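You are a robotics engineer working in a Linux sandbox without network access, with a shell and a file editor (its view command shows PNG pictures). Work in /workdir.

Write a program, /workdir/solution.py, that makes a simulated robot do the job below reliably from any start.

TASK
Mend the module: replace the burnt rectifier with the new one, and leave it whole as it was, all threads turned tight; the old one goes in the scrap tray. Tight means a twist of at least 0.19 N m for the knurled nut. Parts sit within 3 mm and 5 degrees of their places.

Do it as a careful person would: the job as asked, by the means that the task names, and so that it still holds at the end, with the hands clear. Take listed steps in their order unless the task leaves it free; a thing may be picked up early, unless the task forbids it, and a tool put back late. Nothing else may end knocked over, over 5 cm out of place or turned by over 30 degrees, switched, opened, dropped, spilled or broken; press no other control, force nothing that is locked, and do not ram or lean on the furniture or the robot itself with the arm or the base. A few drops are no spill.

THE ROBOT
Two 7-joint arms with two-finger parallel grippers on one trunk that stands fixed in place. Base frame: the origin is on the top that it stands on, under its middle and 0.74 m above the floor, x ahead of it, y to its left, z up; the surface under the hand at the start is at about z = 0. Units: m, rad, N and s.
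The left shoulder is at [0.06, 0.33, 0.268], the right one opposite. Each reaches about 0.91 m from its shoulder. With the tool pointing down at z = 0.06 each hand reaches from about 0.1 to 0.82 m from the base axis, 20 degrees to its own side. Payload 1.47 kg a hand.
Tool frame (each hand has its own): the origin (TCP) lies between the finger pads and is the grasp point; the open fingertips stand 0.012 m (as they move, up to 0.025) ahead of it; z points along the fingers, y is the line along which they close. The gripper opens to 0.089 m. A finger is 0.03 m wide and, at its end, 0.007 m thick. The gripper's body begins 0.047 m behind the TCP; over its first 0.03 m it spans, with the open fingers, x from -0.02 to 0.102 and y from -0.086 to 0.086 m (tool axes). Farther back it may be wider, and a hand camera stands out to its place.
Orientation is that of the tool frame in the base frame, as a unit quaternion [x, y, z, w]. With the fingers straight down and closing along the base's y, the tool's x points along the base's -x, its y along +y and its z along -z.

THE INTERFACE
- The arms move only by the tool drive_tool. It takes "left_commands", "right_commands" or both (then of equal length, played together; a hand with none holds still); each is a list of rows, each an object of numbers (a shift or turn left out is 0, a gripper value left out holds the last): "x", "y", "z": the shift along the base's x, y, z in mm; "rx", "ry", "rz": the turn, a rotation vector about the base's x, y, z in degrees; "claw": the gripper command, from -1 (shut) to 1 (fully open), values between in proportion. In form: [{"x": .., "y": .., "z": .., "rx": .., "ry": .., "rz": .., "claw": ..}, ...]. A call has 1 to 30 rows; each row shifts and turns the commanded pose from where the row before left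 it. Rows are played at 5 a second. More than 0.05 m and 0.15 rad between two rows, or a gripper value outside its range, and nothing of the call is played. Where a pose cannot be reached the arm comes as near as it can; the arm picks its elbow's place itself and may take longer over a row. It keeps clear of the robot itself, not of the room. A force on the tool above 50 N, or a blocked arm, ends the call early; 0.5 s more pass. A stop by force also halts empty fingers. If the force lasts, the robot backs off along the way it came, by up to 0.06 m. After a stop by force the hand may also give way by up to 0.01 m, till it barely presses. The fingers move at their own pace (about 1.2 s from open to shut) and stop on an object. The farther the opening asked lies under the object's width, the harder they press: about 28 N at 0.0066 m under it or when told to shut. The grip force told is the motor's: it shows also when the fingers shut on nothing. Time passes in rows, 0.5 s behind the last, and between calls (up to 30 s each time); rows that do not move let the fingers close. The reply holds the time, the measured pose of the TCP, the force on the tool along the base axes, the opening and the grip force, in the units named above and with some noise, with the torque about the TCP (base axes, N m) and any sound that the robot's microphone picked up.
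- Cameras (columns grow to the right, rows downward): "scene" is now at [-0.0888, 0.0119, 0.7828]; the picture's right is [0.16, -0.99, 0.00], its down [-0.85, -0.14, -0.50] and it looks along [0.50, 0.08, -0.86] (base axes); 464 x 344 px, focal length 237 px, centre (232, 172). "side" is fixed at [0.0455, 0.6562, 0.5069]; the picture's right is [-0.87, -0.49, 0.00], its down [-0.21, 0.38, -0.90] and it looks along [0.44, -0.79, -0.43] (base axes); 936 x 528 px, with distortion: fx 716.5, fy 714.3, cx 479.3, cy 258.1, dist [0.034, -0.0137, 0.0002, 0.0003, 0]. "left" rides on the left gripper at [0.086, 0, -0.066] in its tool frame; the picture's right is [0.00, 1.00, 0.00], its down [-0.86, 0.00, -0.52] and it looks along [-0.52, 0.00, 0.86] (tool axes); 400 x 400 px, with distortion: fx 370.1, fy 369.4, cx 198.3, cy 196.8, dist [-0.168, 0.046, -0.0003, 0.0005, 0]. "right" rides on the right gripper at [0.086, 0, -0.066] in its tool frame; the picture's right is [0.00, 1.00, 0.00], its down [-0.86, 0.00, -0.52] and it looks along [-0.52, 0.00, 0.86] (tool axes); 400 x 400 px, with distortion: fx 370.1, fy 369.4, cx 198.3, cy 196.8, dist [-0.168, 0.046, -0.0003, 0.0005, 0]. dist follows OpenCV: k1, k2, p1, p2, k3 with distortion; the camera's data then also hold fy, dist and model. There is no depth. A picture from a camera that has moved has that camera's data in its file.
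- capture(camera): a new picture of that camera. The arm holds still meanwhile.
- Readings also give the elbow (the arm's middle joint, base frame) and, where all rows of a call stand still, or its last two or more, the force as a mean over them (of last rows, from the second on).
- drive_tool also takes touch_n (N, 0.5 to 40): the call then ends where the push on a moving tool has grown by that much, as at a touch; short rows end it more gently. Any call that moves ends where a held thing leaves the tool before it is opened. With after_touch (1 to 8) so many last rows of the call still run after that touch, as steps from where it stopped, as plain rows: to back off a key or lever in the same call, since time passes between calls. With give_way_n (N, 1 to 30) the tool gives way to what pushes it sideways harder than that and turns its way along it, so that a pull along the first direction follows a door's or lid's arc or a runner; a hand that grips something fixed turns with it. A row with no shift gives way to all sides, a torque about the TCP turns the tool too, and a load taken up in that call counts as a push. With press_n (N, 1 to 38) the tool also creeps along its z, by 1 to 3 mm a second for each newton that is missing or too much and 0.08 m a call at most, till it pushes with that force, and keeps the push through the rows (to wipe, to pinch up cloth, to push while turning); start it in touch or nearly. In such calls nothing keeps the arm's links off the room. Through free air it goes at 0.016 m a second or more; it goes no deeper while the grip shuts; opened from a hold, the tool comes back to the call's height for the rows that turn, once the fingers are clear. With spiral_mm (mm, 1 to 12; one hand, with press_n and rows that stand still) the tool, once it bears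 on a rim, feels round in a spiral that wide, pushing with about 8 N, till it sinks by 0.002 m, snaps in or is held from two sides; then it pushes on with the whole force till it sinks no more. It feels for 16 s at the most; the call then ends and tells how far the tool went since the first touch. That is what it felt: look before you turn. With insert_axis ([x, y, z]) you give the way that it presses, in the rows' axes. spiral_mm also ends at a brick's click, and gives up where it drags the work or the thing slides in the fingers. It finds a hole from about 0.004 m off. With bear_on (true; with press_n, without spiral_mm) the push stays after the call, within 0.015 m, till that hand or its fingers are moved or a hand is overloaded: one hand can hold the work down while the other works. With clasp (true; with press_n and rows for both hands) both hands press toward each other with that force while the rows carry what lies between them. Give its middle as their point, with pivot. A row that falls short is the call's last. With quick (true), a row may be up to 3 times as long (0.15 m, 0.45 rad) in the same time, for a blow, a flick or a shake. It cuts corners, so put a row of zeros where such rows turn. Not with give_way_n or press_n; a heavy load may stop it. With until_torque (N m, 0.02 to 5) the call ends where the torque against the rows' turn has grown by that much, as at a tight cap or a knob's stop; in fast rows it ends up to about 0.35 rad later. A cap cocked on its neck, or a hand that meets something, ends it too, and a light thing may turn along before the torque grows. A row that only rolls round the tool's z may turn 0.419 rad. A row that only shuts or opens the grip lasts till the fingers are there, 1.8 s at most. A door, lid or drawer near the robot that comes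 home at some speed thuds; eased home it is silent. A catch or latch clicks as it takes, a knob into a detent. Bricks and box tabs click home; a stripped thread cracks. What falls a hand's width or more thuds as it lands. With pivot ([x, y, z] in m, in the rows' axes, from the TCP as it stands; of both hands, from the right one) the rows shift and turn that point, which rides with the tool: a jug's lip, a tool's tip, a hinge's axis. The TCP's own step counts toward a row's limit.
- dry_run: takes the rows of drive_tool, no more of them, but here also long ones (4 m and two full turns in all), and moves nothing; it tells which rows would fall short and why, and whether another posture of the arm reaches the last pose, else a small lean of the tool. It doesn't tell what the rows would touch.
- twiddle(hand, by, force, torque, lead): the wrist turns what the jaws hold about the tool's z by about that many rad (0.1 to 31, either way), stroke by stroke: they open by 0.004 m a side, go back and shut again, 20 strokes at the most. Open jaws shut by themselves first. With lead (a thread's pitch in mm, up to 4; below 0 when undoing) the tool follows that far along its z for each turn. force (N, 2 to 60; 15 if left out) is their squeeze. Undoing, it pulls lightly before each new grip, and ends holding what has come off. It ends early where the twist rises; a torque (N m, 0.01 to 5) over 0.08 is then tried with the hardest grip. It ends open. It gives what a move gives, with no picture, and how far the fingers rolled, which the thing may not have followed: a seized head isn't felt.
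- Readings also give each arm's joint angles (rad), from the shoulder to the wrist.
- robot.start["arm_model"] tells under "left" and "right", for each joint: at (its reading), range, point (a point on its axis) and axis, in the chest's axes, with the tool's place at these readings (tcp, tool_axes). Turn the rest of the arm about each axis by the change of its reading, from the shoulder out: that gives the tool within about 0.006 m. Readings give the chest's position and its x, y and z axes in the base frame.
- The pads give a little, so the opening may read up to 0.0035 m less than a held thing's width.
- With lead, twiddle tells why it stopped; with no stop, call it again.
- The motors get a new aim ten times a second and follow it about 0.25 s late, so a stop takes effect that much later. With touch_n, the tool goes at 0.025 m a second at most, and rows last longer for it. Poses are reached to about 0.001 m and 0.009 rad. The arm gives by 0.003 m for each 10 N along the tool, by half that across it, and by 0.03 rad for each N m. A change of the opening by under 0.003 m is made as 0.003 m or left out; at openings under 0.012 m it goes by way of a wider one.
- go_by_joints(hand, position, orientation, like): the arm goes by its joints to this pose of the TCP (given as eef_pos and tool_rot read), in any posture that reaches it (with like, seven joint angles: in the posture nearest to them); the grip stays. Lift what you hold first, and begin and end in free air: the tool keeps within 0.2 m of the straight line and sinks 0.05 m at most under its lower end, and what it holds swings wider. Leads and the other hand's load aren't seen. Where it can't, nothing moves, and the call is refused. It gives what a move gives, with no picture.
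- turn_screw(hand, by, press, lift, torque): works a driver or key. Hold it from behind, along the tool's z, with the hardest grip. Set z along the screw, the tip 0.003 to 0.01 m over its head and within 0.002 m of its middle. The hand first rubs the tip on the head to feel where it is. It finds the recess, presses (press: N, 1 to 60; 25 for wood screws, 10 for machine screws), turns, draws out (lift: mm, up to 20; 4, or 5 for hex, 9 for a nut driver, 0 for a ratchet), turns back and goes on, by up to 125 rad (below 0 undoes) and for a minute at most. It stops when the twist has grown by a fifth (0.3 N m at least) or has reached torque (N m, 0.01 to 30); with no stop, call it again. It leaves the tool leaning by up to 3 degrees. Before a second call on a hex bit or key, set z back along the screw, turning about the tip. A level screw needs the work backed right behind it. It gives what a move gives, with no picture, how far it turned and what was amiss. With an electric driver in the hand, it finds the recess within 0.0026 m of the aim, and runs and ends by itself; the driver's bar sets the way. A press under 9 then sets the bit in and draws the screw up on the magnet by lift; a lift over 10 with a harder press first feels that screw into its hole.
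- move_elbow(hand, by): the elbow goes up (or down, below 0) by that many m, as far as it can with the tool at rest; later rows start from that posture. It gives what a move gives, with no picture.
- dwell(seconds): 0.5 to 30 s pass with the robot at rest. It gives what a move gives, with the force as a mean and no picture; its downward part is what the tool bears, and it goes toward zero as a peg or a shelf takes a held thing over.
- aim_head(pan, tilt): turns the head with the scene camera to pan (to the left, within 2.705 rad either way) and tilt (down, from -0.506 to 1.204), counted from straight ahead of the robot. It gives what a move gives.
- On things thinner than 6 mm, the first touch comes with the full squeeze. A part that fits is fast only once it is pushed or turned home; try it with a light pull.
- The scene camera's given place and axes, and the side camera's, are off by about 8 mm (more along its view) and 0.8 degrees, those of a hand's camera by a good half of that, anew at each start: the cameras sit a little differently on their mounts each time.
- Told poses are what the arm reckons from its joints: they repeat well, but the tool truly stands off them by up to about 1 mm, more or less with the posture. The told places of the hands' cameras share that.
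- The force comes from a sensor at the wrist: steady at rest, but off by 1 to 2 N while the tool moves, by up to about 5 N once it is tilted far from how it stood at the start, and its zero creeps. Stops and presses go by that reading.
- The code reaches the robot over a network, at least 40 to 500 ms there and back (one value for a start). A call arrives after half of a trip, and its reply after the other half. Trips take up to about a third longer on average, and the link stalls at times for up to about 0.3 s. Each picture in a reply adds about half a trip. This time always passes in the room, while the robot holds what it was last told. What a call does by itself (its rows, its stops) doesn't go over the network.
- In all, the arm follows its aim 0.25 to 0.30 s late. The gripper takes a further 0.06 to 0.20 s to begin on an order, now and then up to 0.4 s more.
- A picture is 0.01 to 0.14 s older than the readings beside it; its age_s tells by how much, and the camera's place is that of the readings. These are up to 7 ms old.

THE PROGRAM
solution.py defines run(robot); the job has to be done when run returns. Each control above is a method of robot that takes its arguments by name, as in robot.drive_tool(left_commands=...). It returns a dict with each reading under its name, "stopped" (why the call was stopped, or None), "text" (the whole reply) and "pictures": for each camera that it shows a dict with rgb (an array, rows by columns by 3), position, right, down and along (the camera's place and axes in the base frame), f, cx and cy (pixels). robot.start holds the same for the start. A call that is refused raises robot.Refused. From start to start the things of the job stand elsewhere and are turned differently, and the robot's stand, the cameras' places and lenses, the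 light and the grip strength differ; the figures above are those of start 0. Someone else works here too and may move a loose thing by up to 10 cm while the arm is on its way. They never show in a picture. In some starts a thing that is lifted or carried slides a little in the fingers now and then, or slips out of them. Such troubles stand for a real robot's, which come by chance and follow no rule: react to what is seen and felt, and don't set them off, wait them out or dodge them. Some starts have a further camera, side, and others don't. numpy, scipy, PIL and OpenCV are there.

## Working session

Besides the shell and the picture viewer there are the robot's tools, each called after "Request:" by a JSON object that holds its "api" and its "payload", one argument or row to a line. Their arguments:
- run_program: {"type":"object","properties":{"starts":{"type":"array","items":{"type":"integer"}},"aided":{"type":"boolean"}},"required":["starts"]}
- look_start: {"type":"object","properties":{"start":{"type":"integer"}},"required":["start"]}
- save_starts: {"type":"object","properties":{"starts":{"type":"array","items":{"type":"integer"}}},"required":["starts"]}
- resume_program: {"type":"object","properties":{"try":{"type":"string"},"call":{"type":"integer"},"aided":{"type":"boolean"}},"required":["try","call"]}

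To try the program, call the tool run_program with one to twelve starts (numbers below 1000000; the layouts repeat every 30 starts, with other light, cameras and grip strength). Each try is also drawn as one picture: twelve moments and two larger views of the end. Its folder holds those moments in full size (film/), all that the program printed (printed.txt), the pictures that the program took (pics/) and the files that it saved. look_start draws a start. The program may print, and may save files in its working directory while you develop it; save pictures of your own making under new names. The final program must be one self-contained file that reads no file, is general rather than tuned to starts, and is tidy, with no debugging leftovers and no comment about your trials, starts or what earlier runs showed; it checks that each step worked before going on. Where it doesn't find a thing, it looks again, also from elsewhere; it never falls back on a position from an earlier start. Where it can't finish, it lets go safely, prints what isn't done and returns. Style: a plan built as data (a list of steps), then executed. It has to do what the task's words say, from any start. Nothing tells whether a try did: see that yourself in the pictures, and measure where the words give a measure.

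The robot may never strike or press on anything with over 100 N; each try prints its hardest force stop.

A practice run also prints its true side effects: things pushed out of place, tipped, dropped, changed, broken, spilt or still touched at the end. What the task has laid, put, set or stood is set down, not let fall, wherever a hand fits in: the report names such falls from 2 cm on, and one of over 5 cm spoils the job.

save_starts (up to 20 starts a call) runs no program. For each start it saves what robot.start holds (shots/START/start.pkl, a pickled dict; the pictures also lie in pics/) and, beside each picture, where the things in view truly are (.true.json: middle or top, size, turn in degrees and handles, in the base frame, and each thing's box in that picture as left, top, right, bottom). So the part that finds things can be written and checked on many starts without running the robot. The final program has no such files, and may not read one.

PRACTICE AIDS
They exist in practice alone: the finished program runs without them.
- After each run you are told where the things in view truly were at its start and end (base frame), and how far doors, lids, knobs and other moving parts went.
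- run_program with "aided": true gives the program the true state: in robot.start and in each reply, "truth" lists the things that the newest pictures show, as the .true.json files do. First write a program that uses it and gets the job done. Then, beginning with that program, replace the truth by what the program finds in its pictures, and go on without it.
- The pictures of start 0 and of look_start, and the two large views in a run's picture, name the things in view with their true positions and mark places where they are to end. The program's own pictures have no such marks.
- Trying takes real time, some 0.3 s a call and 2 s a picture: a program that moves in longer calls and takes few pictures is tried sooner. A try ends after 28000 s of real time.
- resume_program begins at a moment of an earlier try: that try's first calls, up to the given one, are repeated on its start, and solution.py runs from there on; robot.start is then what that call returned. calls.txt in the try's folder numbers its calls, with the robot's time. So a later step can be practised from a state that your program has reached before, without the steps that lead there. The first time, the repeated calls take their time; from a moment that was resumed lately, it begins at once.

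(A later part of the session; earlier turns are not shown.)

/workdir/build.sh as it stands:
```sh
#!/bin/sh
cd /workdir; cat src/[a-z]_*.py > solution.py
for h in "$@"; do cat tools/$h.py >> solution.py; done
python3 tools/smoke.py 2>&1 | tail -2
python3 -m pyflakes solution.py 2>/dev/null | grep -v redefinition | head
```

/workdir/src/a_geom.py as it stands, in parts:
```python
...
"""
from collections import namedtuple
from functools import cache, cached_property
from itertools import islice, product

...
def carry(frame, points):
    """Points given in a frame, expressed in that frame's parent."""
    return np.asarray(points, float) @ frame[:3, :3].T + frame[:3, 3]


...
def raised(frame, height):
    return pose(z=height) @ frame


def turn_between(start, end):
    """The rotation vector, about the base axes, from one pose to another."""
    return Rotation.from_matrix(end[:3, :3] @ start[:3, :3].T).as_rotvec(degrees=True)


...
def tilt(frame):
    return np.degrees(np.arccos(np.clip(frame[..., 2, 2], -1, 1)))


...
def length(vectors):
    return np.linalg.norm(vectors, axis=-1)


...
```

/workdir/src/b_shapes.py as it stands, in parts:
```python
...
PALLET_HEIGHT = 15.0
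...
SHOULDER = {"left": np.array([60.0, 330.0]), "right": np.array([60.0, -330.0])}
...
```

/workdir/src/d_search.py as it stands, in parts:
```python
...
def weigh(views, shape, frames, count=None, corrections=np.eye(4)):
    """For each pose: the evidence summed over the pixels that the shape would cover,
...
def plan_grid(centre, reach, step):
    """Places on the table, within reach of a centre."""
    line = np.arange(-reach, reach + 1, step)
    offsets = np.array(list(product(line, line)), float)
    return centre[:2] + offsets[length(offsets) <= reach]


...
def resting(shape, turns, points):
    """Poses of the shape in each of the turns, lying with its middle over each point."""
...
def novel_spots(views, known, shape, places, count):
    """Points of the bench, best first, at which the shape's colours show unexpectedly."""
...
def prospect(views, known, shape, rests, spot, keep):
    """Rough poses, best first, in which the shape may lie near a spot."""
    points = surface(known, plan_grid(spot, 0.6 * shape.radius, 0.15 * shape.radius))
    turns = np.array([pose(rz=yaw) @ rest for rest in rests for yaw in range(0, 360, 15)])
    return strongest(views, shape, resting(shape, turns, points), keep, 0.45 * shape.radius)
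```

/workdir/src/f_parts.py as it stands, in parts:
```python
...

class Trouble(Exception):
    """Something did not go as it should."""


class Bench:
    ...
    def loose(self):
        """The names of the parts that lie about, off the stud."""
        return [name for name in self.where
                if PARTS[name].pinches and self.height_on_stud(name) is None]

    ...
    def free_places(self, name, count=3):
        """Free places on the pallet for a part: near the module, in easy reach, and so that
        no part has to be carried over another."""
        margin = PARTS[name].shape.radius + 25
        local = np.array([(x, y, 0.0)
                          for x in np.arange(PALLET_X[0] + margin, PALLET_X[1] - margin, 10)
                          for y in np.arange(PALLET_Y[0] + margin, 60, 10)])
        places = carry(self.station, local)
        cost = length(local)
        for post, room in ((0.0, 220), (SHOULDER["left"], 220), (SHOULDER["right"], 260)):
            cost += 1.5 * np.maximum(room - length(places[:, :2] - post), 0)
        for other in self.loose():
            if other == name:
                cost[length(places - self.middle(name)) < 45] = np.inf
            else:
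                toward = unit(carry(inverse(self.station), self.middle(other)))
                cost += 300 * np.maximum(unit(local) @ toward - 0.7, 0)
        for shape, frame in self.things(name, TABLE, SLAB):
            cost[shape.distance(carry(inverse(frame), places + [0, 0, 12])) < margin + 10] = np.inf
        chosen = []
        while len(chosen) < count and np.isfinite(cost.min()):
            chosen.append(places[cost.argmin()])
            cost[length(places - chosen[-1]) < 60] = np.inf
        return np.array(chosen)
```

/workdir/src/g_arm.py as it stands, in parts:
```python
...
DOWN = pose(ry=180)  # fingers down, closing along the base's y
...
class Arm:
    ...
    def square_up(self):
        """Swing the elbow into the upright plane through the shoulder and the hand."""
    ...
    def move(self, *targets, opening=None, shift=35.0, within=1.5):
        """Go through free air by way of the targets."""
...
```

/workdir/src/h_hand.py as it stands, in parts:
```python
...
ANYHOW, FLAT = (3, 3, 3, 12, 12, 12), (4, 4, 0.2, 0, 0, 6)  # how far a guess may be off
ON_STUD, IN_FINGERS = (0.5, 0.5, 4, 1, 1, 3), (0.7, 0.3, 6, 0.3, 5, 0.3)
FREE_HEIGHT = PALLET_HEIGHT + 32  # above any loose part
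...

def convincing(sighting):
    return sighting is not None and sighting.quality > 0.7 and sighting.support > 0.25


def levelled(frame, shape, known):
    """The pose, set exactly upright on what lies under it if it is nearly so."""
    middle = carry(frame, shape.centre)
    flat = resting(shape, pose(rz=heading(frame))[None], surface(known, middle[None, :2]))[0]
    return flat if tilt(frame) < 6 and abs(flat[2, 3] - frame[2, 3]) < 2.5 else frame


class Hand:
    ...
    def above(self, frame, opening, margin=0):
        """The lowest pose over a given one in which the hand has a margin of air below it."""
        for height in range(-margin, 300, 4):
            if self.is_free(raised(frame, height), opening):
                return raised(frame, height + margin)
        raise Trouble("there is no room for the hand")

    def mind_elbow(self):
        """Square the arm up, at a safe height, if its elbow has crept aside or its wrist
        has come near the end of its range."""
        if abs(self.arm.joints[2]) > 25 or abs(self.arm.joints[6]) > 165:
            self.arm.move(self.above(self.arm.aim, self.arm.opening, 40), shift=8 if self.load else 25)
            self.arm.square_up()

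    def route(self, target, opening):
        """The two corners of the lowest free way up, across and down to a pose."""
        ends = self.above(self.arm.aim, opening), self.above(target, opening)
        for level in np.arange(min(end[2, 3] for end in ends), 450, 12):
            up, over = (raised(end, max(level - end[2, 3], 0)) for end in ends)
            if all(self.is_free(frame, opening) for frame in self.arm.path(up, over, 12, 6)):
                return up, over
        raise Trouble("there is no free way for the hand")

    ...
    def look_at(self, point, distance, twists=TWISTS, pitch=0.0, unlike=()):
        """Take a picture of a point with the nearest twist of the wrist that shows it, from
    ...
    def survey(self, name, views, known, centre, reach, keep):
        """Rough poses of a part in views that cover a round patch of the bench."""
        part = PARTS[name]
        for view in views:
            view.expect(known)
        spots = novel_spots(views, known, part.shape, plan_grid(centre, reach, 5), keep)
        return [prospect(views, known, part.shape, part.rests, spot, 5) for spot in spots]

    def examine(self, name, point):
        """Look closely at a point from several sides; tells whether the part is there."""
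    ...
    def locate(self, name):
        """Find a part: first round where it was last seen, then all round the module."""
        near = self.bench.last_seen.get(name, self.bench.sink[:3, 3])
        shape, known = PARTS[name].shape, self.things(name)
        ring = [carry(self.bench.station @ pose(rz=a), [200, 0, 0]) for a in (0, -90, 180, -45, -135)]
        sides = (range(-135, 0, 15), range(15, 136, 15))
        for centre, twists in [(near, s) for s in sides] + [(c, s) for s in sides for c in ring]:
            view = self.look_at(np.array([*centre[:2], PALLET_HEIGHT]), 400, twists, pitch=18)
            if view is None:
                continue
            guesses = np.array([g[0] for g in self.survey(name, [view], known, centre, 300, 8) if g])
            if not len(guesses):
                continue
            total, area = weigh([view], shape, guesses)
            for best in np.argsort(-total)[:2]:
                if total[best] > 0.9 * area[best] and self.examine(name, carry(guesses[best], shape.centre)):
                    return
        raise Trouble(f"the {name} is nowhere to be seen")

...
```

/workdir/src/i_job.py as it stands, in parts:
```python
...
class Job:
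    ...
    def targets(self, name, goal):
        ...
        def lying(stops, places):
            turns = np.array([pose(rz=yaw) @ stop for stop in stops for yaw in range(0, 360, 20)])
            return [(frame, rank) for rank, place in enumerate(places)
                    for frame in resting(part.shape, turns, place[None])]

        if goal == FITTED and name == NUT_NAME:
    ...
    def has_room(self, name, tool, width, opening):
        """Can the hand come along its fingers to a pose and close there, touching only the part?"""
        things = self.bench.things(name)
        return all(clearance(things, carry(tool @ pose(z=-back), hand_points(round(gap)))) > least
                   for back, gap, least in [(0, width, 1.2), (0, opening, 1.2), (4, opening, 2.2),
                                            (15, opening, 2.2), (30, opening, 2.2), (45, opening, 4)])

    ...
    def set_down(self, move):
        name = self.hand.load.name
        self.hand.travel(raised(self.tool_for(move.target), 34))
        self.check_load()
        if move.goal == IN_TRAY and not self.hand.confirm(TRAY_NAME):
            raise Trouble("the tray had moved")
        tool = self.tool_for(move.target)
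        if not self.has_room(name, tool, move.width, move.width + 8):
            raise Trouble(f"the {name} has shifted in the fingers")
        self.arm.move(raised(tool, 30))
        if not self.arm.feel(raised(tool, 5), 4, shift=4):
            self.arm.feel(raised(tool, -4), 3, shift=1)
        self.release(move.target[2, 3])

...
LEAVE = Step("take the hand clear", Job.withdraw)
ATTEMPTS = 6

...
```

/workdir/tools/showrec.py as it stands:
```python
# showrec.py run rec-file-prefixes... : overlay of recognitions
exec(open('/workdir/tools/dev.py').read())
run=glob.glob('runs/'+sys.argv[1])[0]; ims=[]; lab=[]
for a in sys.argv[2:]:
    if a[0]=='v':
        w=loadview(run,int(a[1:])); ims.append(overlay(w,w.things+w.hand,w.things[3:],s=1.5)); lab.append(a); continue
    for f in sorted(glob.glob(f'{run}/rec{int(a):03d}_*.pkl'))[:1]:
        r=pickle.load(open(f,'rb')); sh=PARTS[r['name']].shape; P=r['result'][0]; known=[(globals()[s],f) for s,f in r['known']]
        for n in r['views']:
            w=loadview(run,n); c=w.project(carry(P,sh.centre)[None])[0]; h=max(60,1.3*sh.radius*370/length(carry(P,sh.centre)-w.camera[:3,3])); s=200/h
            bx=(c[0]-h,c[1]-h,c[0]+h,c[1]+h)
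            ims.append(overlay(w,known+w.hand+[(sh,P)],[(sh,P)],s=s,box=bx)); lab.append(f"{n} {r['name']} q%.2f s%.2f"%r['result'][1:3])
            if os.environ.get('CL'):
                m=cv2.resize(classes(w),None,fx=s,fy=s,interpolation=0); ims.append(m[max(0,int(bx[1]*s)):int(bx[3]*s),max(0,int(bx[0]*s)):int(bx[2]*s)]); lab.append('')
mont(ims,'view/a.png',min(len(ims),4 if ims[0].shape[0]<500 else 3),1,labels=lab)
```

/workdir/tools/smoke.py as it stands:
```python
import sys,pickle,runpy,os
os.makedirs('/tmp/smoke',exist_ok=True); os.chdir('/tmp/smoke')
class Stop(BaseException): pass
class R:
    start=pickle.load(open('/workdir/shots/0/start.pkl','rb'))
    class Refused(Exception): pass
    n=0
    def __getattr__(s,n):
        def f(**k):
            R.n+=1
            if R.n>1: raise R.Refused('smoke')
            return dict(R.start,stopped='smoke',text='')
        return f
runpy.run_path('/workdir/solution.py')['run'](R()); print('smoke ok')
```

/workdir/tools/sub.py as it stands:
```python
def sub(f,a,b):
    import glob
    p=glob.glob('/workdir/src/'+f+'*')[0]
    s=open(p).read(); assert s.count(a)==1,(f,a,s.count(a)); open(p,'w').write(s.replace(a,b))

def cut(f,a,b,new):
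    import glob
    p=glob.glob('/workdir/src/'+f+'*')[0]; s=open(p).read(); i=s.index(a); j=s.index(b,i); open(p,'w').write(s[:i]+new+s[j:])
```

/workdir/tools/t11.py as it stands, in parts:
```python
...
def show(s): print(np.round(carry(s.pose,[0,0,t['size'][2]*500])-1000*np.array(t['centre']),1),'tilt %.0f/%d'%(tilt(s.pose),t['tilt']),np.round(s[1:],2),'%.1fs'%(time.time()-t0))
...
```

View /workdir/view/a.png

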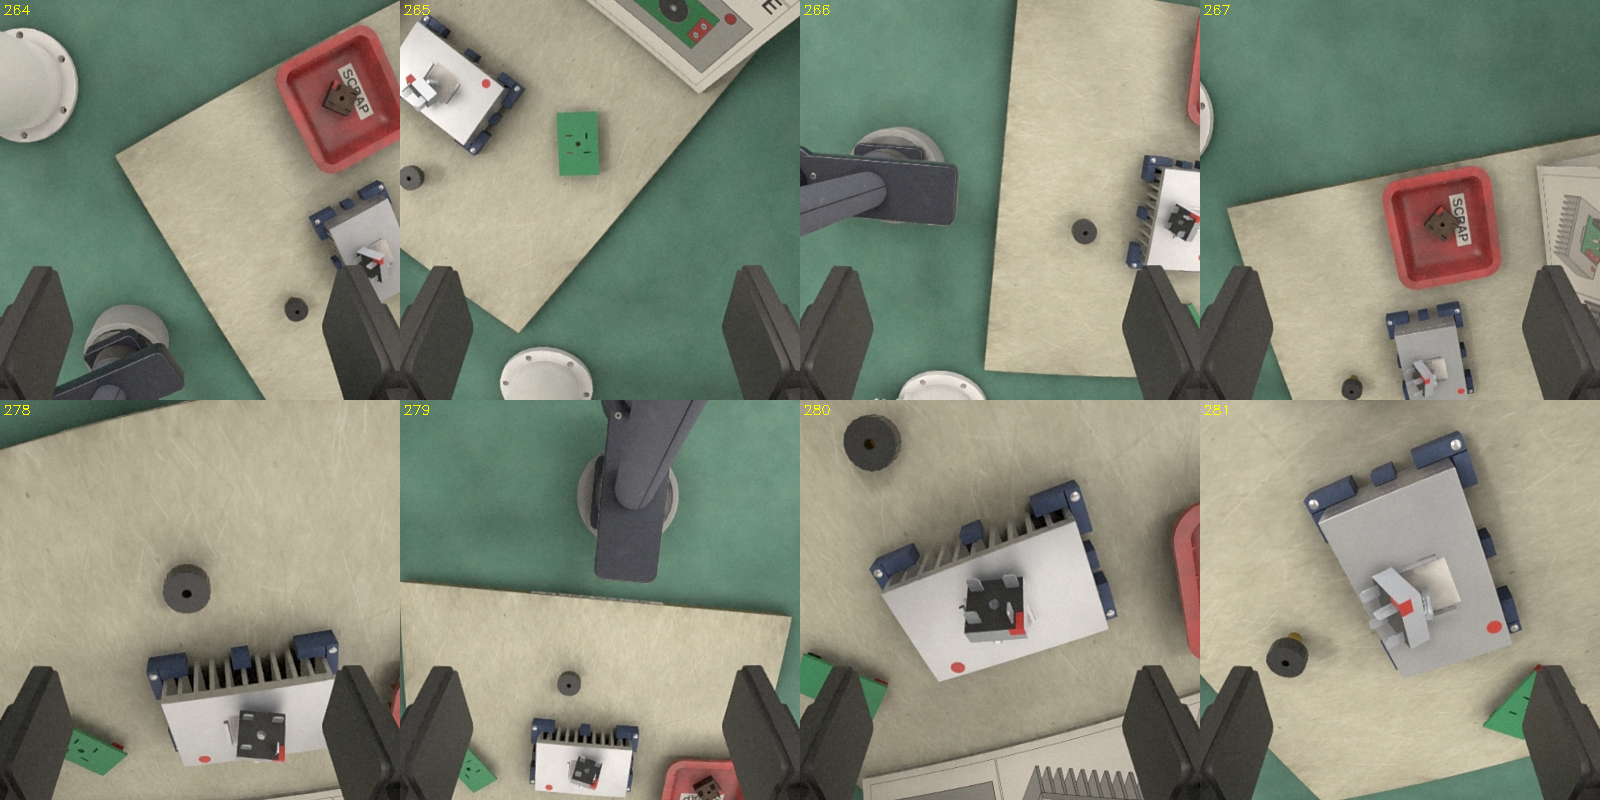

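```bash
cd /workdir; cat > /tmp/e2.py <<'EOF'
exec(open('/workdir/tools/sub.py').read())
sub('a_',"from collections import namedtuple\n","from collections import namedtuple\nfrom contextlib import suppress\n")
sub('h_',"(0.7, 0.3, 6, 0.3, 5, 0.3)","(0.7, 0.3, 6, 0.3, 2.5, 0.3)")
cut('h_',"def convincing(","def levelled(",'''def convincing(seen):
    """Do the colours and the outline together bear a sighting out?"""
    return (seen is not None and seen.quality > 0.1 and seen.support > 0.25
            and seen.support + seen.quality / 10 > 0.45)


''')
cut('h_',"        if abs(self.arm.joints[2]) > 25","    def route(",'''        arm = self.arm
        if (abs(arm.joints[2]) > 25 or abs(arm.joints[6]) > 165) and tilt(arm.aim @ DOWN) < 25:
            arm.move(self.above(arm.aim, arm.opening, 40), shift=8 if self.load else 25)
            with suppress(arm.robot.Refused):
                arm.square_up()

''')
cut('h_',"        spots = novel_spots(views","        return [prospect(",'''        places = plan_grid(centre, reach, 5)
        places = places[room_from_robot(places) > 100]
        spots = novel_spots(views, known, part.shape, places, keep) if len(places) else []
''')
cut('h_',"        for centre, twists in [(near, s)","        raise Trouble(f\"the {name} is nowhere",'''        tried = []
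        for centre, twists in [(near, s) for s in sides] + [(c, s) for s in sides for c in ring]:
            view = self.look_at(np.array([*centre[:2], PALLET_HEIGHT]), 400, twists, pitch=18)
            found = self.survey(name, [view], known, centre, 300, 8) if view else []
            guesses = np.array([rough[0] for rough in found if rough])
            if not len(guesses):
                continue
            total, area = weigh([view], shape, guesses)
            for best in np.argsort(-total)[:2]:
                spot = carry(guesses[best], shape.centre)
                if total[best] > 0.4 * area[best] and all(length(spot - t) > 20 for t in tried):
                    if self.examine(name, spot):
                        return
                    tried.append(spot)
''')
sub('f_','''class Trouble(Exception):''','''def room_from_robot(places):
    """How far places on the table are from the robot's mast and arm bases."""
    return np.min([length(places[:, :2] - post) for post in (0.0, *SHOULDER.values())], axis=0)


class Trouble(Exception):''')
sub('f_','''        cost = length(local)
        for post, room in ((0.0, 220), (SHOULDER["left"], 220), (SHOULDER["right"], 260)):
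            cost += 1.5 * np.maximum(room - length(places[:, :2] - post), 0)
''','''        cost = (length(local) + 1.5 * np.maximum(220 - room_from_robot(places), 0)
                + 1.5 * np.maximum(260 - length(places[:, :2] - SHOULDER["right"]), 0))
''')
sub('i_','''        if not self.has_room(name, tool, move.width, move.width + 8):
            raise Trouble(f"the {name} has shifted in the fingers")
        self.arm.move(raised(tool, 30))''','''        if not self.has_room(name, raised(tool, 4), move.width, move.width + 8):
            raise Trouble(f"the {name} has shifted in the fingers")
        self.arm.move(raised(tool, 30))''')
sub('i_',"ATTEMPTS = 6","ATTEMPTS = 10")
sub('i_','''for yaw in range(0, 360, 20)])
            return [(frame, rank)''','''for yaw in range(0, 360, 20)])
            if name in bench.loose():  # a stop is to offer new grips
                turns = [turn for turn in turns if length(turn_between(bench.where[name], turn)) > 40]
            return [(frame, rank)''')
sub('i_',"resting(part.shape, turns, place[None])]","resting(part.shape, np.array(turns), place[None])]")
EOF
python3 /tmp/e2.py; grep -n "def targets" -A28 src/i_job.py
```

```text
125:    def targets(self, name, goal):
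126-        """Groups of poses in which a part may be put, each with its goal and its costs: first
127-        for the goal itself, then for a stop on the pallet, as upright as can be."""
128-        part, bench = PARTS[name], self.bench
129-
130-        def lying(stops, places):
131-            turns = np.array([pose(rz=yaw) @ stop for stop in stops for yaw in range(0, 360, 20)])
132-            if name in bench.loose():  # a stop is to offer new grips
133-                turns = [turn for turn in turns if length(turn_between(bench.where[name], turn)) > 40]
134-            return [(frame, rank) for rank, place in enumerate(places)
135-                    for frame in resting(part.shape, np.array(turns), place[None])]
136-
137-        if goal == FITTED and name == NUT_NAME:
138-            yield goal, [(bench.seat(name) @ pose(z=NUT_TRAVEL, rz=yaw), 0)
139-                         for yaw in range(0, 360, 30)]
140-        elif goal == FITTED:
141-            below = bench.where[NEW_NAME] if name == BOARD_NAME else bench.sink
142-            yield goal, [(pose(*bench.seat(name)[:3, 3], rz=heading(below)), 0)]
143-        elif goal == IN_TRAY:
144-            for stops in part.stops:
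145-                yield goal, lying(stops, carry(bench.where[TRAY_NAME], [[0, 0, 4]]))
146-        for stops in part.stops:
147-            yield ASIDE, lying(stops, bench.free_places(name))
148-
149-    def has_room(self, name, tool, width, opening):
150-        """Can the hand come along its fingers to a pose and close there, touching only the part?"""
151-        things = self.bench.things(name)
152-        return all(clearance(things, carry(tool @ pose(z=-back), hand_points(round(gap)))) > least
153-                   for back, gap, least in [(0, width, 1.2), (0, opening, 1.2), (4, opening, 2.2),
```

```bash
cd /workdir; ./build.sh hook x_stress; rm -f log.txt; cat > tools/st.sh <<'EOF'
#!/bin/bash
# st.sh runprefix : compact stress summary
for d in /workdir/runs/$1_start*; do echo "#### $d"; grep -E '^(DROP|RESULT|!!|harness| SLIDE|== (fit|tigh|take))' $d/log.txt | grep -v 'slipped out' | sed 's/Trying to [^:]*: //' | cut -c1-110 | uniq -c | awk '{n=$1; $1=""; printf "%s%s%s", (n>1? n"x":""), $0, ($2=="RESULT"? "\n":" |")}'; echo; done
EOF
cat > tools/show.sh <<'EOF'
#!/bin/bash
# show.sh run pattern lines
grep -v '   dry' /workdir/runs/$1/log.txt | grep -v square | awk -v a="$2" -v n=$3 '$0~a{f=1} f&&c++<n' | cut -c1-175; echo ......
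EOF
chmod +x tools/*.sh
```

```text
Not done: move the left arm out of the way; find the module; find the 
smoke ok
```

Request:
{"api": "run_program", "payload": {
  "starts": [5,12,18,28],
  "aided": true
}}

```text
start 5: the program ran to its end; ended at 1570 s after 970 calls; force stops 0; side effects: none; picture: runs/020_start5/film.png
truly, at the start (base frame, m): new rectifier middle [0.402, -0.116, 0.026], turned 153.0 degrees; link board middle [0.313, -0.02, 0.071], turned -90.0 degrees; knurled nut middle [0.313, -0.02, 0.08], turned -90.0 degrees; burnt rectifier middle [0.313, -0.02, 0.063], turned -90.0 degrees; scrap tray top [0.353, 0.145, 0.019], turned -90.0 degrees; leaflet middle [0.564, -0.02, 0.148], turned -90.0 degrees; scrap tray middle [0.353, 0.145, 0.029], turned -90.0 degrees; heat sink middle [0.313, -0.02, 0.047], turned -90.0 degrees; rework pallet middle [0.393, -0.02, 0.016], turned -90.0 degrees
truly, at the end (base frame, m): new rectifier middle [0.313, -0.02, 0.063], turned -90.0 degrees; link board middle [0.312, -0.02, 0.071], turned -89.0 degrees; knurled nut middle [0.313, -0.02, 0.08], turned -165.0 degrees; burnt rectifier middle [0.353, 0.147, 0.03], turned -100.0 degrees; scrap tray top [0.353, 0.145, 0.019], turned -90.0 degrees; heat sink middle [0.313, -0.02, 0.047], turned -90.0 degrees; rework pallet middle [0.393, -0.02, 0.016], turned -90.0 degrees; leaflet middle [0.564, -0.02, 0.148], turned -90.0 degrees; blue plug middle [0.282, 0.685, 0.007], turned -90.0 degrees; scrap tray middle [0.353, 0.145, 0.029], turned -90.0 degrees
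The module is mended.

start 12: the program ran to its end; ended at 1780 s after 966 calls; force stops 0; side effects: none; picture: runs/020_start12/film.png
truly, at the start (base frame, m): new rectifier middle [0.393, -0.042, 0.026], turned 30.0 degrees; link board middle [0.313, -0.02, 0.071], turned -90.0 degrees; knurled nut middle [0.313, -0.02, 0.08], turned -90.0 degrees; burnt rectifier middle [0.313, -0.02, 0.063], turned -90.0 degrees; scrap tray top [0.353, 0.145, 0.019], turned -90.0 degrees; scrap tray middle [0.353, 0.145, 0.029], turned -90.0 degrees; leaflet middle [0.564, -0.02, 0.148], turned -90.0 degrees; heat sink middle [0.313, -0.02, 0.047], turned -90.0 degrees; rework pallet middle [0.393, -0.02, 0.016], turned -90.0 degrees
truly, at the end (base frame, m): new rectifier middle [0.313, -0.02, 0.063], turned -90.0 degrees; link board middle [0.313, -0.02, 0.071], turned -91.0 degrees; knurled nut middle [0.313, -0.02, 0.08], turned -3.0 degrees; burnt rectifier middle [0.353, 0.146, 0.03], turned 100.0 degrees; scrap tray top [0.353, 0.146, 0.019], turned -90.0 degrees; heat sink middle [0.313, -0.02, 0.047], turned -89.0 degrees; rework pallet middle [0.393, -0.02, 0.016], turned -90.0 degrees; leaflet middle [0.564, -0.02, 0.148], turned -90.0 degrees; blue plug middle [0.282, 0.685, 0.007], turned -90.0 degrees; scrap tray middle [0.353, 0.146, 0.029], turned -90.0 degrees
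The module is mended.

start 18: the program ran to its end; ended at 1593 s after 895 calls; force stops 0; side effects: none; picture: runs/020_start18/film.png
truly, at the start (base frame, m): new rectifier middle [0.27, -0.249, 0.026], turned 60.0 degrees; link board middle [0.263, -0.02, 0.071], turned -90.0 degrees; knurled nut middle [0.263, -0.02, 0.08], turned -90.0 degrees; burnt rectifier middle [0.263, -0.02, 0.063], turned -90.0 degrees; scrap tray top [0.303, 0.145, 0.019], turned -90.0 degrees; leaflet middle [0.514, -0.02, 0.148], turned -90.0 degrees; scrap tray middle [0.303, 0.145, 0.029], turned -90.0 degrees; heat sink middle [0.263, -0.02, 0.047], turned -90.0 degrees; rework pallet middle [0.343, -0.02, 0.016], turned -90.0 degrees
truly, at the end (base frame, m): new rectifier middle [0.263, -0.02, 0.063], turned -89.0 degrees; link board middle [0.263, -0.02, 0.071], turned -89.0 degrees; knurled nut middle [0.263, -0.02, 0.08], turned 154.0 degrees; burnt rectifier middle [0.304, 0.147, 0.03], turned -160.0 degrees; scrap tray top [0.304, 0.147, 0.019], turned -91.0 degrees; heat sink middle [0.263, -0.02, 0.047], turned -89.0 degrees; leaflet middle [0.514, -0.02, 0.148], turned -90.0 degrees; rework pallet middle [0.343, -0.02, 0.016], turned -90.0 degrees; blue plug middle [0.232, 0.685, 0.007], turned -90.0 degrees; scrap tray middle [0.304, 0.147, 0.029], turned -91.0 degrees; test meter middle [0.462, 0.72, 0.07], turned -90.0 degrees
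The module is mended.

start 28: the program ran to its end; ended at 1558 s after 919 calls; force stops 0; side effects: none; picture: runs/020_start28/film.png
truly, at the start (base frame, m): new rectifier middle [0.467, -0.053, 0.026], turned 127.0 degrees; link board middle [0.377, -0.076, 0.071], turned -45.0 degrees; knurled nut middle [0.377, -0.076, 0.08], turned -45.0 degrees; burnt rectifier middle [0.377, -0.076, 0.063], turned -45.0 degrees; scrap tray top [0.289, 0.069, 0.019], turned -45.0 degrees; leaflet middle [0.554, 0.102, 0.148], turned -45.0 degrees; scrap tray middle [0.289, 0.069, 0.029], turned -45.0 degrees; heat sink middle [0.377, -0.076, 0.047], turned -45.0 degrees; rework pallet middle [0.433, -0.019, 0.016], turned -45.0 degrees
truly, at the end (base frame, m): new rectifier middle [0.377, -0.076, 0.063], turned -44.0 degrees; link board middle [0.377, -0.076, 0.071], turned -43.0 degrees; knurled nut middle [0.377, -0.076, 0.08], turned -109.0 degrees; burnt rectifier middle [0.288, 0.073, 0.03], turned -18.0 degrees; scrap tray top [0.288, 0.069, 0.019], turned -45.0 degrees; heat sink middle [0.377, -0.076, 0.047], turned -44.0 degrees; rework pallet middle [0.433, -0.019, 0.016], turned -45.0 degrees; scrap tray middle [0.288, 0.069, 0.029], turned -45.0 degrees; test meter middle [-0.005, 0.589, 0.07], turned -45.0 degrees; leaflet middle [0.554, 0.102, 0.148], turned -45.0 degrees
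The module is mended.
```

```bash
cd /workdir; tools/st.sh 020
```

```text
#### /workdir/runs/020_start12
 DROP new rectifier r19 a301 lean0 | RESULT new rectifier True 52
 DROP knurled nut r72 a301 lean-40 | RESULT knurled nut True 87
 DROP link board r57 a303 lean0 | RESULT link board True 57
 DROP burnt rectifier r7 a335 lean0 | RESULT burnt rectifier True 64
 DROP new rectifier r44 a222 lean0 | RESULT new rectifier True 57
 DROP knurled nut r73 a361 lean-12 | RESULT knurled nut True 60
 DROP link board r47 a322 lean0 | RESULT link board True 82
 DROP burnt rectifier r42 a289 lean0 | RESULT burnt rectifier True 66
 DROP new rectifier r22 a333 lean0 | RESULT new rectifier True 53
 DROP knurled nut r92 a193 lean14 | RESULT knurled nut True 59
 DROP link board r8 a371 lean0 | RESULT link board True 52
 DROP burnt rectifier r75 a178 lean0 | SLIDE burnt rectifier (323.9 62.9 15.2 y51.3 t0.0) [-39. 10. 0.] | !! no grip on the burnt rectifier had room. | RESULT burnt rectifier True 69
 == fit the new rectifier, red corner to red dot call 871 cpu 141 | == fit the link board call 891 cpu 142 | == tighten the nut call 926 cpu 145 | == take the hand clear call 965 cpu 149 | !! The module is mended. |
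#### /workdir/runs/020_start18
 DROP new rectifier r8 a378 lean0 | RESULT new rectifier True 57
 DROP knurled nut r53 a282 lean13 | RESULT knurled nut True 54
 DROP link board r73 a285 lean0 | RESULT link board True 57
 DROP burnt rectifier r55 a210 lean-13 | RESULT burnt rectifier True 64
 DROP new rectifier r88 a376 lean0 | RESULT new rectifier True 57
 DROP knurled nut r62 a374 lean0 | RESULT knurled nut True 63
 DROP link board r81 a195 lean0 | RESULT link board True 55
 DROP burnt rectifier r22 a338 lean0 | RESULT burnt rectifier True 61
 DROP new rectifier r8 a160 lean0 | RESULT new rectifier True 53
 DROP knurled nut r32 a384 lean0 | RESULT knurled nut True 51
 DROP link board r6 a185 lean0 | RESULT link board True 53
 DROP burnt rectifier r47 a179 lean0 | RESULT burnt rectifier True 56
 == fit the new rectifier, red corner to red dot call 799 cpu 115 | == fit the link board call 819 cpu 117 | == tighten the nut call 855 cpu 120 | == take the hand clear call 894 cpu 123 | !! The module is mended. |
#### /workdir/runs/020_start28
 harness Trouble('the new rectifier had moved') | DROP knurled nut r64 a361 lean0 | RESULT knurled nut True 58
 DROP link board r89 a283 lean0 | !! the arm stopped: stopped in row 9 (right hand): the held thing left the tool; the commanded pose is now the | RESULT link board True 71
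 DROP burnt rectifier r25 a350 lean0 | RESULT burnt rectifier True 54
 DROP new rectifier r65 a247 lean-26 | RESULT new rectifier True 57
 harness Trouble('the knurled nut had moved') | DROP link board r15 a236 lean-19 | !! the link board had moved. | !! the link board did not sit in the fingers as it should. | RESULT link board True 148
 DROP burnt rectifier r58 a255 lean0 | RESULT burnt rectifier True 54
 DROP new rectifier r47 a260 lean6 | RESULT new rectifier True 69
 harness Trouble('the knurled nut had moved') | DROP link board r26 a358 lean0 | RESULT link board True 50
 DROP burnt rectifier r30 a253 lean0 | RESULT burnt rectifier True 62
 == fit the new rectifier, red corner to red dot call 783 cpu 165 | == fit the link board call 804 cpu 166 | !! the arm stopped: stopped in row 12 (right hand): the held thing left the tool; the commanded pose is now th | == tighten the nut call 878 cpu 173 | == take the hand clear call 916 cpu 176 | !! The module is mended. |
#### /workdir/runs/020_start5
 harness Trouble('the new rectifier had moved') | DROP knurled nut r90 a172 lean0 | RESULT knurled nut True 55
 DROP link board r11 a298 lean0 | RESULT link board True 58
 DROP burnt rectifier r17 a269 lean0 | RESULT burnt rectifier True 56
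 DROP new rectifier r24 a272 lean0 | RESULT new rectifier True 51
 DROP knurled nut r84 a282 lean14 | RESULT knurled nut True 54
 DROP link board r43 a197 lean0 | RESULT link board True 52
 DROP burnt rectifier r38 a233 lean0 | RESULT burnt rectifier True 53
 DROP new rectifier r23 a289 lean0 | RESULT new rectifier True 55
 DROP knurled nut r62 a255 lean0 | RESULT knurled nut True 56
 DROP link board r53 a286 lean0 | RESULT link board True 53
 DROP burnt rectifier r57 a304 lean0 | RESULT burnt rectifier True 64
 == fit the new rectifier, red corner to red dot call 746 cpu 118 | == fit the link board call 767 cpu 119 |2x !! the arm fell short. | == tighten the nut call 922 cpu 127 | == take the hand clear call 969 cpu 151 | !! The module is mended. |
```

```bash
cd /workdir; awk '/fit the link board call 767/{f=1} f&&c++<34' runs/020_start5/log.txt | cut -c1-200; echo; tools/show.sh 020_start28 'DROP link board r15' 28; grep -B4 "harness Trouble('the knurled" runs/020_start28/log.txt | cut -c1-170
```

```text
== fit the link board call 767 cpu 119
 choose link board fitted grip (0.0 0.0 23.0 y-90.0 t0.0) open 80 target (312.6 -19.1 64.1 y-89.6 t0.0)
   rec link board [185] (317.9 -164.0 14.9 y39.7 t0.2) q2.58 s0.82 l9057 err [-0.1  1.  -0.1] yaw -0 tilt 0 
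  #773 drive_tool {'touch_n': 5} t1236 [ 318.3 -164.2   37.1] F [0.2, 0.0, -0.3] w80.0  
  #776 square [ 59 -24 -28 158 -15  44 -86] -> [ 59 -24 -28 158 -15  44 -86] t1242 
   rec link board [186] (312.2 -17.5 91.4 y-90.0 t0.8) q2.22 s0.67 l11035 err [ 0.2  0.5 -0.6] yaw -0 tilt 0 inhand(312.1 18.7 -91.4 y131.7 t179.2)
  #783 drive_tool {'touch_n': 4} t1254 [313.2 -19.2  96.6] F [-0.3, 0.1, 0.4] w66.0  stopped in row 8 (right hand): the force on the tool changed by as muc
  #784 drive_tool {'press_n': 8, 'spiral_mm': 2} t1259 [312.2 -20.5  86.7] F [0.0, -0.6, 1.1] w66.0  stopped in row 5 (right hand): it sank and bears again, or is held fro
   rec link board [187] (312.4 -19.6 64.9 y-89.3 t0.2) q2.25 s0.78 l5939 err [0.4 0.4 0.9] yaw -0 tilt 0 
== set the nut on the stud call 788 cpu 120
   dry right hand would fall short: row 2, 3 (row 2: the arm would meet the robot's body; short by 0.049 m and 0.297 rad; another posture of the arm reaches 
   dry right hand would fall short: row 2 (row 2: the arm would meet the robot's body; short by 0.021 m and 0.122 rad; another posture of the arm reaches the
   dry right hand would fall short: row 1, 2 (row 1: the arm would meet the robot's body; short by 0.032 m and 0.157 rad; another posture of the arm reaches 
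   dry right hand would fall short: row 2 (row 2: joint 4 at its end (1 is at the shoulder); short by 0.043 m and 0.279 rad; another posture of the arm reach
   dry right hand would fall short: row 2 (row 2: joint 4 at its end (1 is at the shoulder); short by 0.011 m and 0.07 rad; another posture of the arm reache
   dry right hand would fall short: row 2, 3 (row 2: the arm would meet the robot's body; short by 0.049 m and 0.297 rad; another posture of the arm reaches 
   dry right hand would fall short: row 2 (row 2: the arm would meet the robot's body; short by 0.021 m and 0.122 rad; another posture of the arm reaches the
   dry right hand would fall short: row 2, 3 (row 2: the arm would meet the robot's body; short by 0.049 m and 0.297 rad; another posture of the arm reaches 
   dry right hand would fall short: row 2, 3 (row 2: the arm would meet the robot's body; short by 0.028 m and 0.157 rad; another posture of the arm reaches 
   dry right hand would fall short: row 1 (row 1: joint 4 at its end (1 is at the shoulder); short by 0.018 m and 0.087 rad; another posture of the arm reach
   dry right hand would fall short: row 1, 2 (row 1: the arm would meet the robot's body; short by 0.032 m and 0.157 rad; another posture of the arm reaches 
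   dry right hand would fall short: row 2 (row 2: joint 4 at its end (1 is at the shoulder); short by 0.043 m and 0.279 rad; another posture of the arm reach
   dry right hand would fall short: row 2 (row 2: joint 4 at its end (1 is at the shoulder); short by 0.011 m and 0.07 rad; another posture of the arm reache
   dry right hand would fall short: row 1, 2 (row 1: joint 4 at its end (1 is at the shoulder); short by 0.02 m and 0.105 rad; another posture of the arm rea
   dry right hand would fall short: row 2, 3 (row 2: joint 4 at its end (1 is at the shoulder); short by 0.044 m and 0.279 rad; another posture of the arm re
   dry right hand would fall short: row 2 (row 2: joint 4 at its end (1 is at the shoulder); short by 0.011 m and 0.07 rad; another posture of the arm reache
   dry right hand would fall short: row 2, 3 (row 2: the arm would meet the robot's body; short by 0.027 m and 0.157 rad; another posture of the arm reaches 
   dry right hand would fall short: row 2, 3 (row 2: the arm would meet the robot's body; short by 0.049 m and 0.297 rad; another posture of the arm reaches 
   dry right hand would fall short: row 2, 3 (row 2: the arm would meet the robot's body; short by 0.028 m and 0.157 rad; another posture of the arm reaches 
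   dry right hand would fall short: row 1 (row 1: joint 4 at its end (1 is at the shoulder); short by 0.018 m and 0.087 rad; another posture of the arm reach
   dry right hand would fall short: row 1 (row 1: joint 4 at its end (1 is at the shoulder); short by 0.018 m and 0.087 rad; another posture of the arm reach
   dry right hand would fall short: row 1, 2 (row 1: joint 4 at its end (1 is at the shoulder); short by 0.02 m and 0.105 rad; another posture of the arm rea
   dry right hand would fall short: row 2, 3 (row 2: joint 4 at its end (1 is at the shoulder); short by 0.044 m and 0.279 rad; another posture of the arm re
   dry right hand would fall short: row 2 (row 2: joint 4 at its end (1 is at the shoulder); short by 0.011 m and 0.07 rad; another posture of the arm reache

DROP link board r15 a236 lean-19
!! The link board slipped out of the fingers.
   rec burnt rectifier [98] (288.1 69.1 18.9 y60.5 t0.3) q2.35 s0.66 linf err [ 0.1  0.1 -0.6] yaw 0 tilt 0 
   rec new rectifier [100] (224.7 -84.1 14.9 y-40.1 t0.1) q2.65 s0.79 l1227 err [-0.3 -0.1 -0.6] yaw 1 tilt 0 
   rec knurled nut [102] (304.6 -158.3 14.9 y-51.9 t0.0) q1.86 s0.58 linf err [-0.4 -0.3 -0.6] yaw -31 tilt 0 
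== aside link board call 413 cpu 88
   rec link board [104, 105] (282.3 -136.7 34.1 y-139.7 t148.8) q2.87 s0.79 l3014 err [-0.3  0.5  1.1] yaw 0 tilt 149 
 choose link board aside grip (-0.0 -16.6 2.0 y-90.0 t110.0) open 80 target (480.7 -167.8 33.3 y-160.0 t60.0)
   rec link board [106] (282.9 -137.5 34.0 y-139.9 t148.8) q1.04 s0.31 l7608 err [ 0.3 -0.3  1. ] yaw 0 tilt 149 
   rec link board [107, 108] (282.1 -136.9 34.0 y-140.1 t148.8) q2.75 s0.72 l3238 err [-0.5  0.3  1. ] yaw -0 tilt 149 
!! Trying to aside link board: the link board had moved.
 choose link board aside grip (-0.0 -13.7 -0.5 y90.0 t100.0) open 73 target (482.8 -167.5 33.3 y180.0 t60.0)
   rec link board [109] (282.6 -137.0 34.0 y-140.5 t148.8) q2.97 s0.77 l7975 err [-0.   0.2  1. ] yaw -0 tilt 149 
  #442 drive_tool {'touch_n': 5} t782 [ 290.8 -145.7   40.9] F [0.1, 0.0, -0.3] w72.9  
   rec link board [110] (482.3 -165.8 65.6 y0.1 t56.2) q1.33 s0.84 l1559 err [-0.6  1.3 -0.5] yaw -180 tilt 60 inhand(-170.2 480.8 -65.6 y90.4 t123.8)
  #448 drive_tool {'touch_n': 4} t801 [ 482.1 -173.2   54.2] F [0.5, 0.0, -0.1] w65.9  
  #449 drive_tool {'touch_n': 4} t803 [ 483.  -173.    50.3] F [0.4, 0.0, 0.5] w65.9  stopped in row 5 (right hand): the force on the tool changed by as muc
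!! Trying to aside link board: the link board did not sit in the fingers as it should.
   rec link board [112, 113] (481.9 -194.2 29.5 y79.1 t179.7) q2.82 s0.69 l3431 err [-0.1 -0.3  0.5] yaw -100 tilt 180 
 choose link board aside grip (-39.5 0.0 -17.9 y180.0 t130.0) open 56 target (497.3 -153.4 46.1 y10.0 t70.0)
   rec link board [114] (481.7 -193.8 29.5 y79.0 t179.7) q1.80 s0.87 l3246 err [-0.3  0.2  0.5] yaw -100 tilt 180 
  #470 drive_tool {'touch_n': 5} t835 [ 522.3 -195.    47.5] F [0.5, 0.0, -0.5] w55.5  
   rec link board [115] (496.9 -154.6 77.3 y10.0 t71.3) q2.54 s0.74 l14966 err [-0.6 -0.4  3.5] yaw 1 tilt 74 inhand(461.1 241.2 -77.3 y179.7 t108.7)
  #476 drive_tool {'touch_n': 4} t849 [ 466.4 -159.7   83.5] F [-0.4, -1.2, 0.4] w42.2  
  #477 drive_tool {'touch_n': 3} t850 [ 466.6 -159.7   82.7] F [-0.6, -1.2, 1.3] w42.2  stopped in row 4 (right hand): the force on the tool changed by as muc
   rec link board [116] (485.3 -163.2 45.9 y-166.0 t69.9) q-0.50 s0.00 l1594 err [19.7 -3.6 26.4] yaw -176 tilt 0 
   rec link board [118, 119] (471.6 -158.3 15.3 y10.5 t0.2) q2.16 s0.74 l10234 err [-0.3 -0.3  0.3] yaw 1 tilt 0 
RESULT link board True 148
......
   rec knurled nut [92] (304.7 -158.0 14.9 y-157.9 t0.3) q0.19 s0.26 linf err [-0.3  0.1 -0.6] yaw -136 tilt 0 
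   rec knurled nut [93, 94] (305.0 -158.4 15.1 y-150.2 t0.8) q1.17 s0.54 linf err [-0.  -0.2 -0.4] yaw -128 tilt 0 
   rec knurled nut [93, 94] (305.0 -158.4 15.1 y-150.4 t0.8) q1.16 s0.53 linf err [-0.  -0.2 -0.4] yaw -128 tilt 0 
   rec knurled nut [93, 94, 95] (304.8 -158.3 15.1 y-59.7 t0.5) q1.44 s0.63 linf err [-0.2 -0.2 -0.4] yaw -38 tilt 0 
harness Trouble('the knurled nut had moved')
--
   rec knurled nut [152, 153] (296.2 -185.6 15.0 y29.1 t0.3) q0.98 s0.50 linf err [-0.8  0.4 -0.5] yaw 82 tilt 0 
   rec knurled nut [152, 153] (296.2 -185.4 15.1 y28.4 t0.2) q0.99 s0.50 linf err [-0.8  0.6 -0.4] yaw 81 tilt 0 
   rec knurled nut [152, 153, 154] (296.3 -185.5 15.0 y-151.1 t0.1) q1.39 s0.60 linf err [-0.7  0.5 -0.5] yaw -98 tilt 0 
   rec knurled nut [152, 153, 154] (296.2 -185.5 15.0 y-152.1 t0.2) q1.30 s0.59 linf err [-0.7  0.5 -0.5] yaw -99 tilt 0 
harness Trouble('the knurled nut had moved')
```

```bash
cd /workdir; awk '/set the nut on the stud call 788/{f=1} f' runs/020_start5/log.txt | sed 's/^   dry.*/dry/' | cut -c1-170 | uniq -c | head -40; grep -E 'knurled nut \[' runs/020_start5/log.txt | tail -12 | head -3 | cut -c1-150; CL=1 python3 tools/showrec.py 020_start28 92 106
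```

```text
      1 == set the nut on the stud call 788 cpu 120
     26 dry
      1  choose knurled nut fitted grip (0.0 23.2 30.5 y-90.0 t40.0) open 40 target (206.3 -32.7 15.1 y0.0 t0.0)
      1    rec knurled nut [188] (206.0 -72.1 19.8 y-35.5 t65.1) q0.95 s0.56 linf err [-0.8  0.5  0.5] yaw 174 tilt 67 
      1 !! Trying to set the nut on the stud: the arm fell short.
     28 dry
      1  choose knurled nut fitted grip (0.0 23.2 30.5 y-90.0 t40.0) open 40 target (206.3 -32.7 15.1 y40.0 t0.0)
      1    rec knurled nut [189] (205.6 -71.9 19.7 y-34.2 t65.1) q0.98 s0.59 linf err [-1.1  0.5  0.4] yaw 176 tilt 67 
      1 !! Trying to set the nut on the stud: the arm fell short.
     26 dry
      1  choose knurled nut fitted grip (0.0 23.2 30.5 y-90.0 t40.0) open 40 target (206.3 -32.7 15.1 y40.0 t0.0)
      1    rec knurled nut [190] (206.0 -72.2 19.6 y-35.4 t65.1) q0.98 s0.59 linf err [-0.8  0.3  0.3] yaw 175 tilt 67 
      1   #890 drive_tool {'touch_n': 5} t1296 [193.3 -84.6  54.2] F [1.4, 0.5, 0.0] w40.0  
      1    rec knurled nut [191] (206.8 -32.1 49.3 y39.6 t3.5) q0.92 s0.71 linf err [ 0.4  0.3 -0.3] yaw 161 tilt 2 inhand(-157.2 138.2 -49.3 y77.5 t176.5)
      1   #896 drive_tool {'touch_n': 4} t1309 [190.2 -13.4  49.6] F [-0.9, 1.2, -1.3] w24.4  
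      1   #897 drive_tool {'touch_n': 3} t1311 [190.6 -13.3  44. ] F [-0.9, 1.5, -0.5] w24.4  stopped in row 8 (right hand): the force on the tool changed by as muc
      1    rec knurled nut [192] (206.6 -31.9 15.0 y41.9 t0.0) q1.45 s0.51 linf err [-0.4  1.1 -0.5] yaw 163 tilt 0 
      1  choose knurled nut fitted grip (0.0 -0.0 43.3 y180.0 t0.0) open 40 target (312.6 -19.1 72.0 y29.8 t0.0)
      1    rec knurled nut [193] (206.9 -32.2 15.0 y40.0 t0.0) q1.71 s0.69 linf err [-0.1  0.8 -0.5] yaw 161 tilt 0 
      1   #909 drive_tool {'touch_n': 5} t1328 [206.  -32.1  58.6] F [0.0, 0.6, -0.4] w40.4  
      1   #912 square [116 -30 -53 152 -30  51  48] -> [ 58 -18   5 153   2  45  22] t1334 
      1    rec knurled nut [194] (312.6 -19.5 90.7 y30.1 t0.1) q1.73 s0.54 linf err [-0.5  0.5 -0.8] yaw 160 tilt 1 inhand(260.5 173.8 -90.7 y-128.5 t179.9)
      1   #919 drive_tool {'touch_n': 4} t1343 [312.5 -19.2 114.7] F [0.6, -1.6, 1.3] w24.4  
      1    rec knurled nut [195] (311.7 -19.5 68.9 y32.0 t1.9) q2.18 s0.68 linf err [-1.7 -0.6 -2.6] yaw 161 tilt 0 
      1 == tighten the nut call 922 cpu 127
      1    rec knurled nut [196] (312.1 -19.2 69.6 y28.2 t0.9) q2.22 s0.66 linf err [-1.1 -0.3 -1.9] yaw 157 tilt 0 
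      1   #926 drive_tool {'touch_n': 5} t1353 [311.5 -18.8 112.5] F [0.3, 0.4, -0.5] w38.4  
      1   #927 twiddle {'by': 31, 'force': 20, 'lead': 0.8, 'torque': 0.3} t1418 [313.1 -19.4 111.1] F [0.3, 0.3, -0.7] w39.2 18.326 
      1    rec knurled nut [197] (312.7 -19.1 68.9 y29.5 t0.1) q2.00 s0.66 linf err [-0.3  0.8  0.4] yaw 127 tilt 0 
      1   #934 drive_tool {'touch_n': 5} t1431 [313.1 -18.8 112.4] F [0.0, -0.1, -0.3] w39.2  
      1   #935 twiddle {'by': 31, 'force': 20, 'lead': 0.8, 'torque': 0.3} t1495 [312.8 -19.7 110.1] F [-0.1, 0.5, -0.3] w38.0 18.326 
      1   #939 square [ 24 -10  26 136   5  53 147] -> [ 48  -9   3 137   1  52 149] t1500 
      1    rec knurled nut [198] (312.6 -19.0 66.4 y29.5 t0.0) q2.03 s0.61 linf err [-0.4  1.  -0.1] yaw 101 tilt 0 
      1   #944 drive_tool {'touch_n': 5} t1511 [313.2 -18.5 109.5] F [0.4, 0.3, -0.8] w38.0  
      1   #945 twiddle {'by': 31, 'force': 20, 'lead': 0.8, 'torque': 0.3} t1526 [312.  -19.3 109.3] F [0.0, 0.4, -0.8] w38.4 1.449 the twist at the wrist rose to the torque aske
      1    rec knurled nut [199] (311.9 -18.8 64.8 y26.7 t0.9) q-0.46 s0.14 linf err [-1.3  1.3 -1.7] yaw -168 tilt 0 
      1    rec knurled nut [200, 201] (312.7 -19.1 66.2 y-90.0 t0.5) q0.73 s0.49 linf err [-0.4  0.9 -0.3] yaw 75 tilt 0 
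      1    rec knurled nut [200, 201] (312.4 -19.0 66.1 y-117.7 t0.4) q0.80 s0.46 linf err [-0.6  0.9 -0.4] yaw 47 tilt 0 
      1    rec knurled nut [200, 201, 202] (312.3 -18.2 66.2 y-83.8 t2.0) q1.04 s0.56 linf err [-0.6  1.3 -0.3] yaw 81 tilt 0 
      1    rec knurled nut [200, 201, 202] (312.7 -19.0 66.1 y-38.1 t0.5) q1.09 s0.54 linf err [-0.4  0.9 -0.4] yaw 127 tilt 0 
   rec knurled nut [192] (206.6 -31.9 15.0 y41.9 t0.0) q1.45 s0.51 linf err [-0.4  1.1 -0.5] yaw 163 tilt 0 
   rec knurled nut [193] (206.9 -32.2 15.0 y40.0 t0.0) q1.71 s0.69 linf err [-0.1  0.8 -0.5] yaw 161 tilt 0 
   rec knurled nut [194] (312.6 -19.5 90.7 y30.1 t0.1) q1.73 s0.54 linf err [-0.5  0.5 -0.8] yaw 160 tilt 1 inhand(260.5 173.8 -90.7 y-128.5 t179.9)
```

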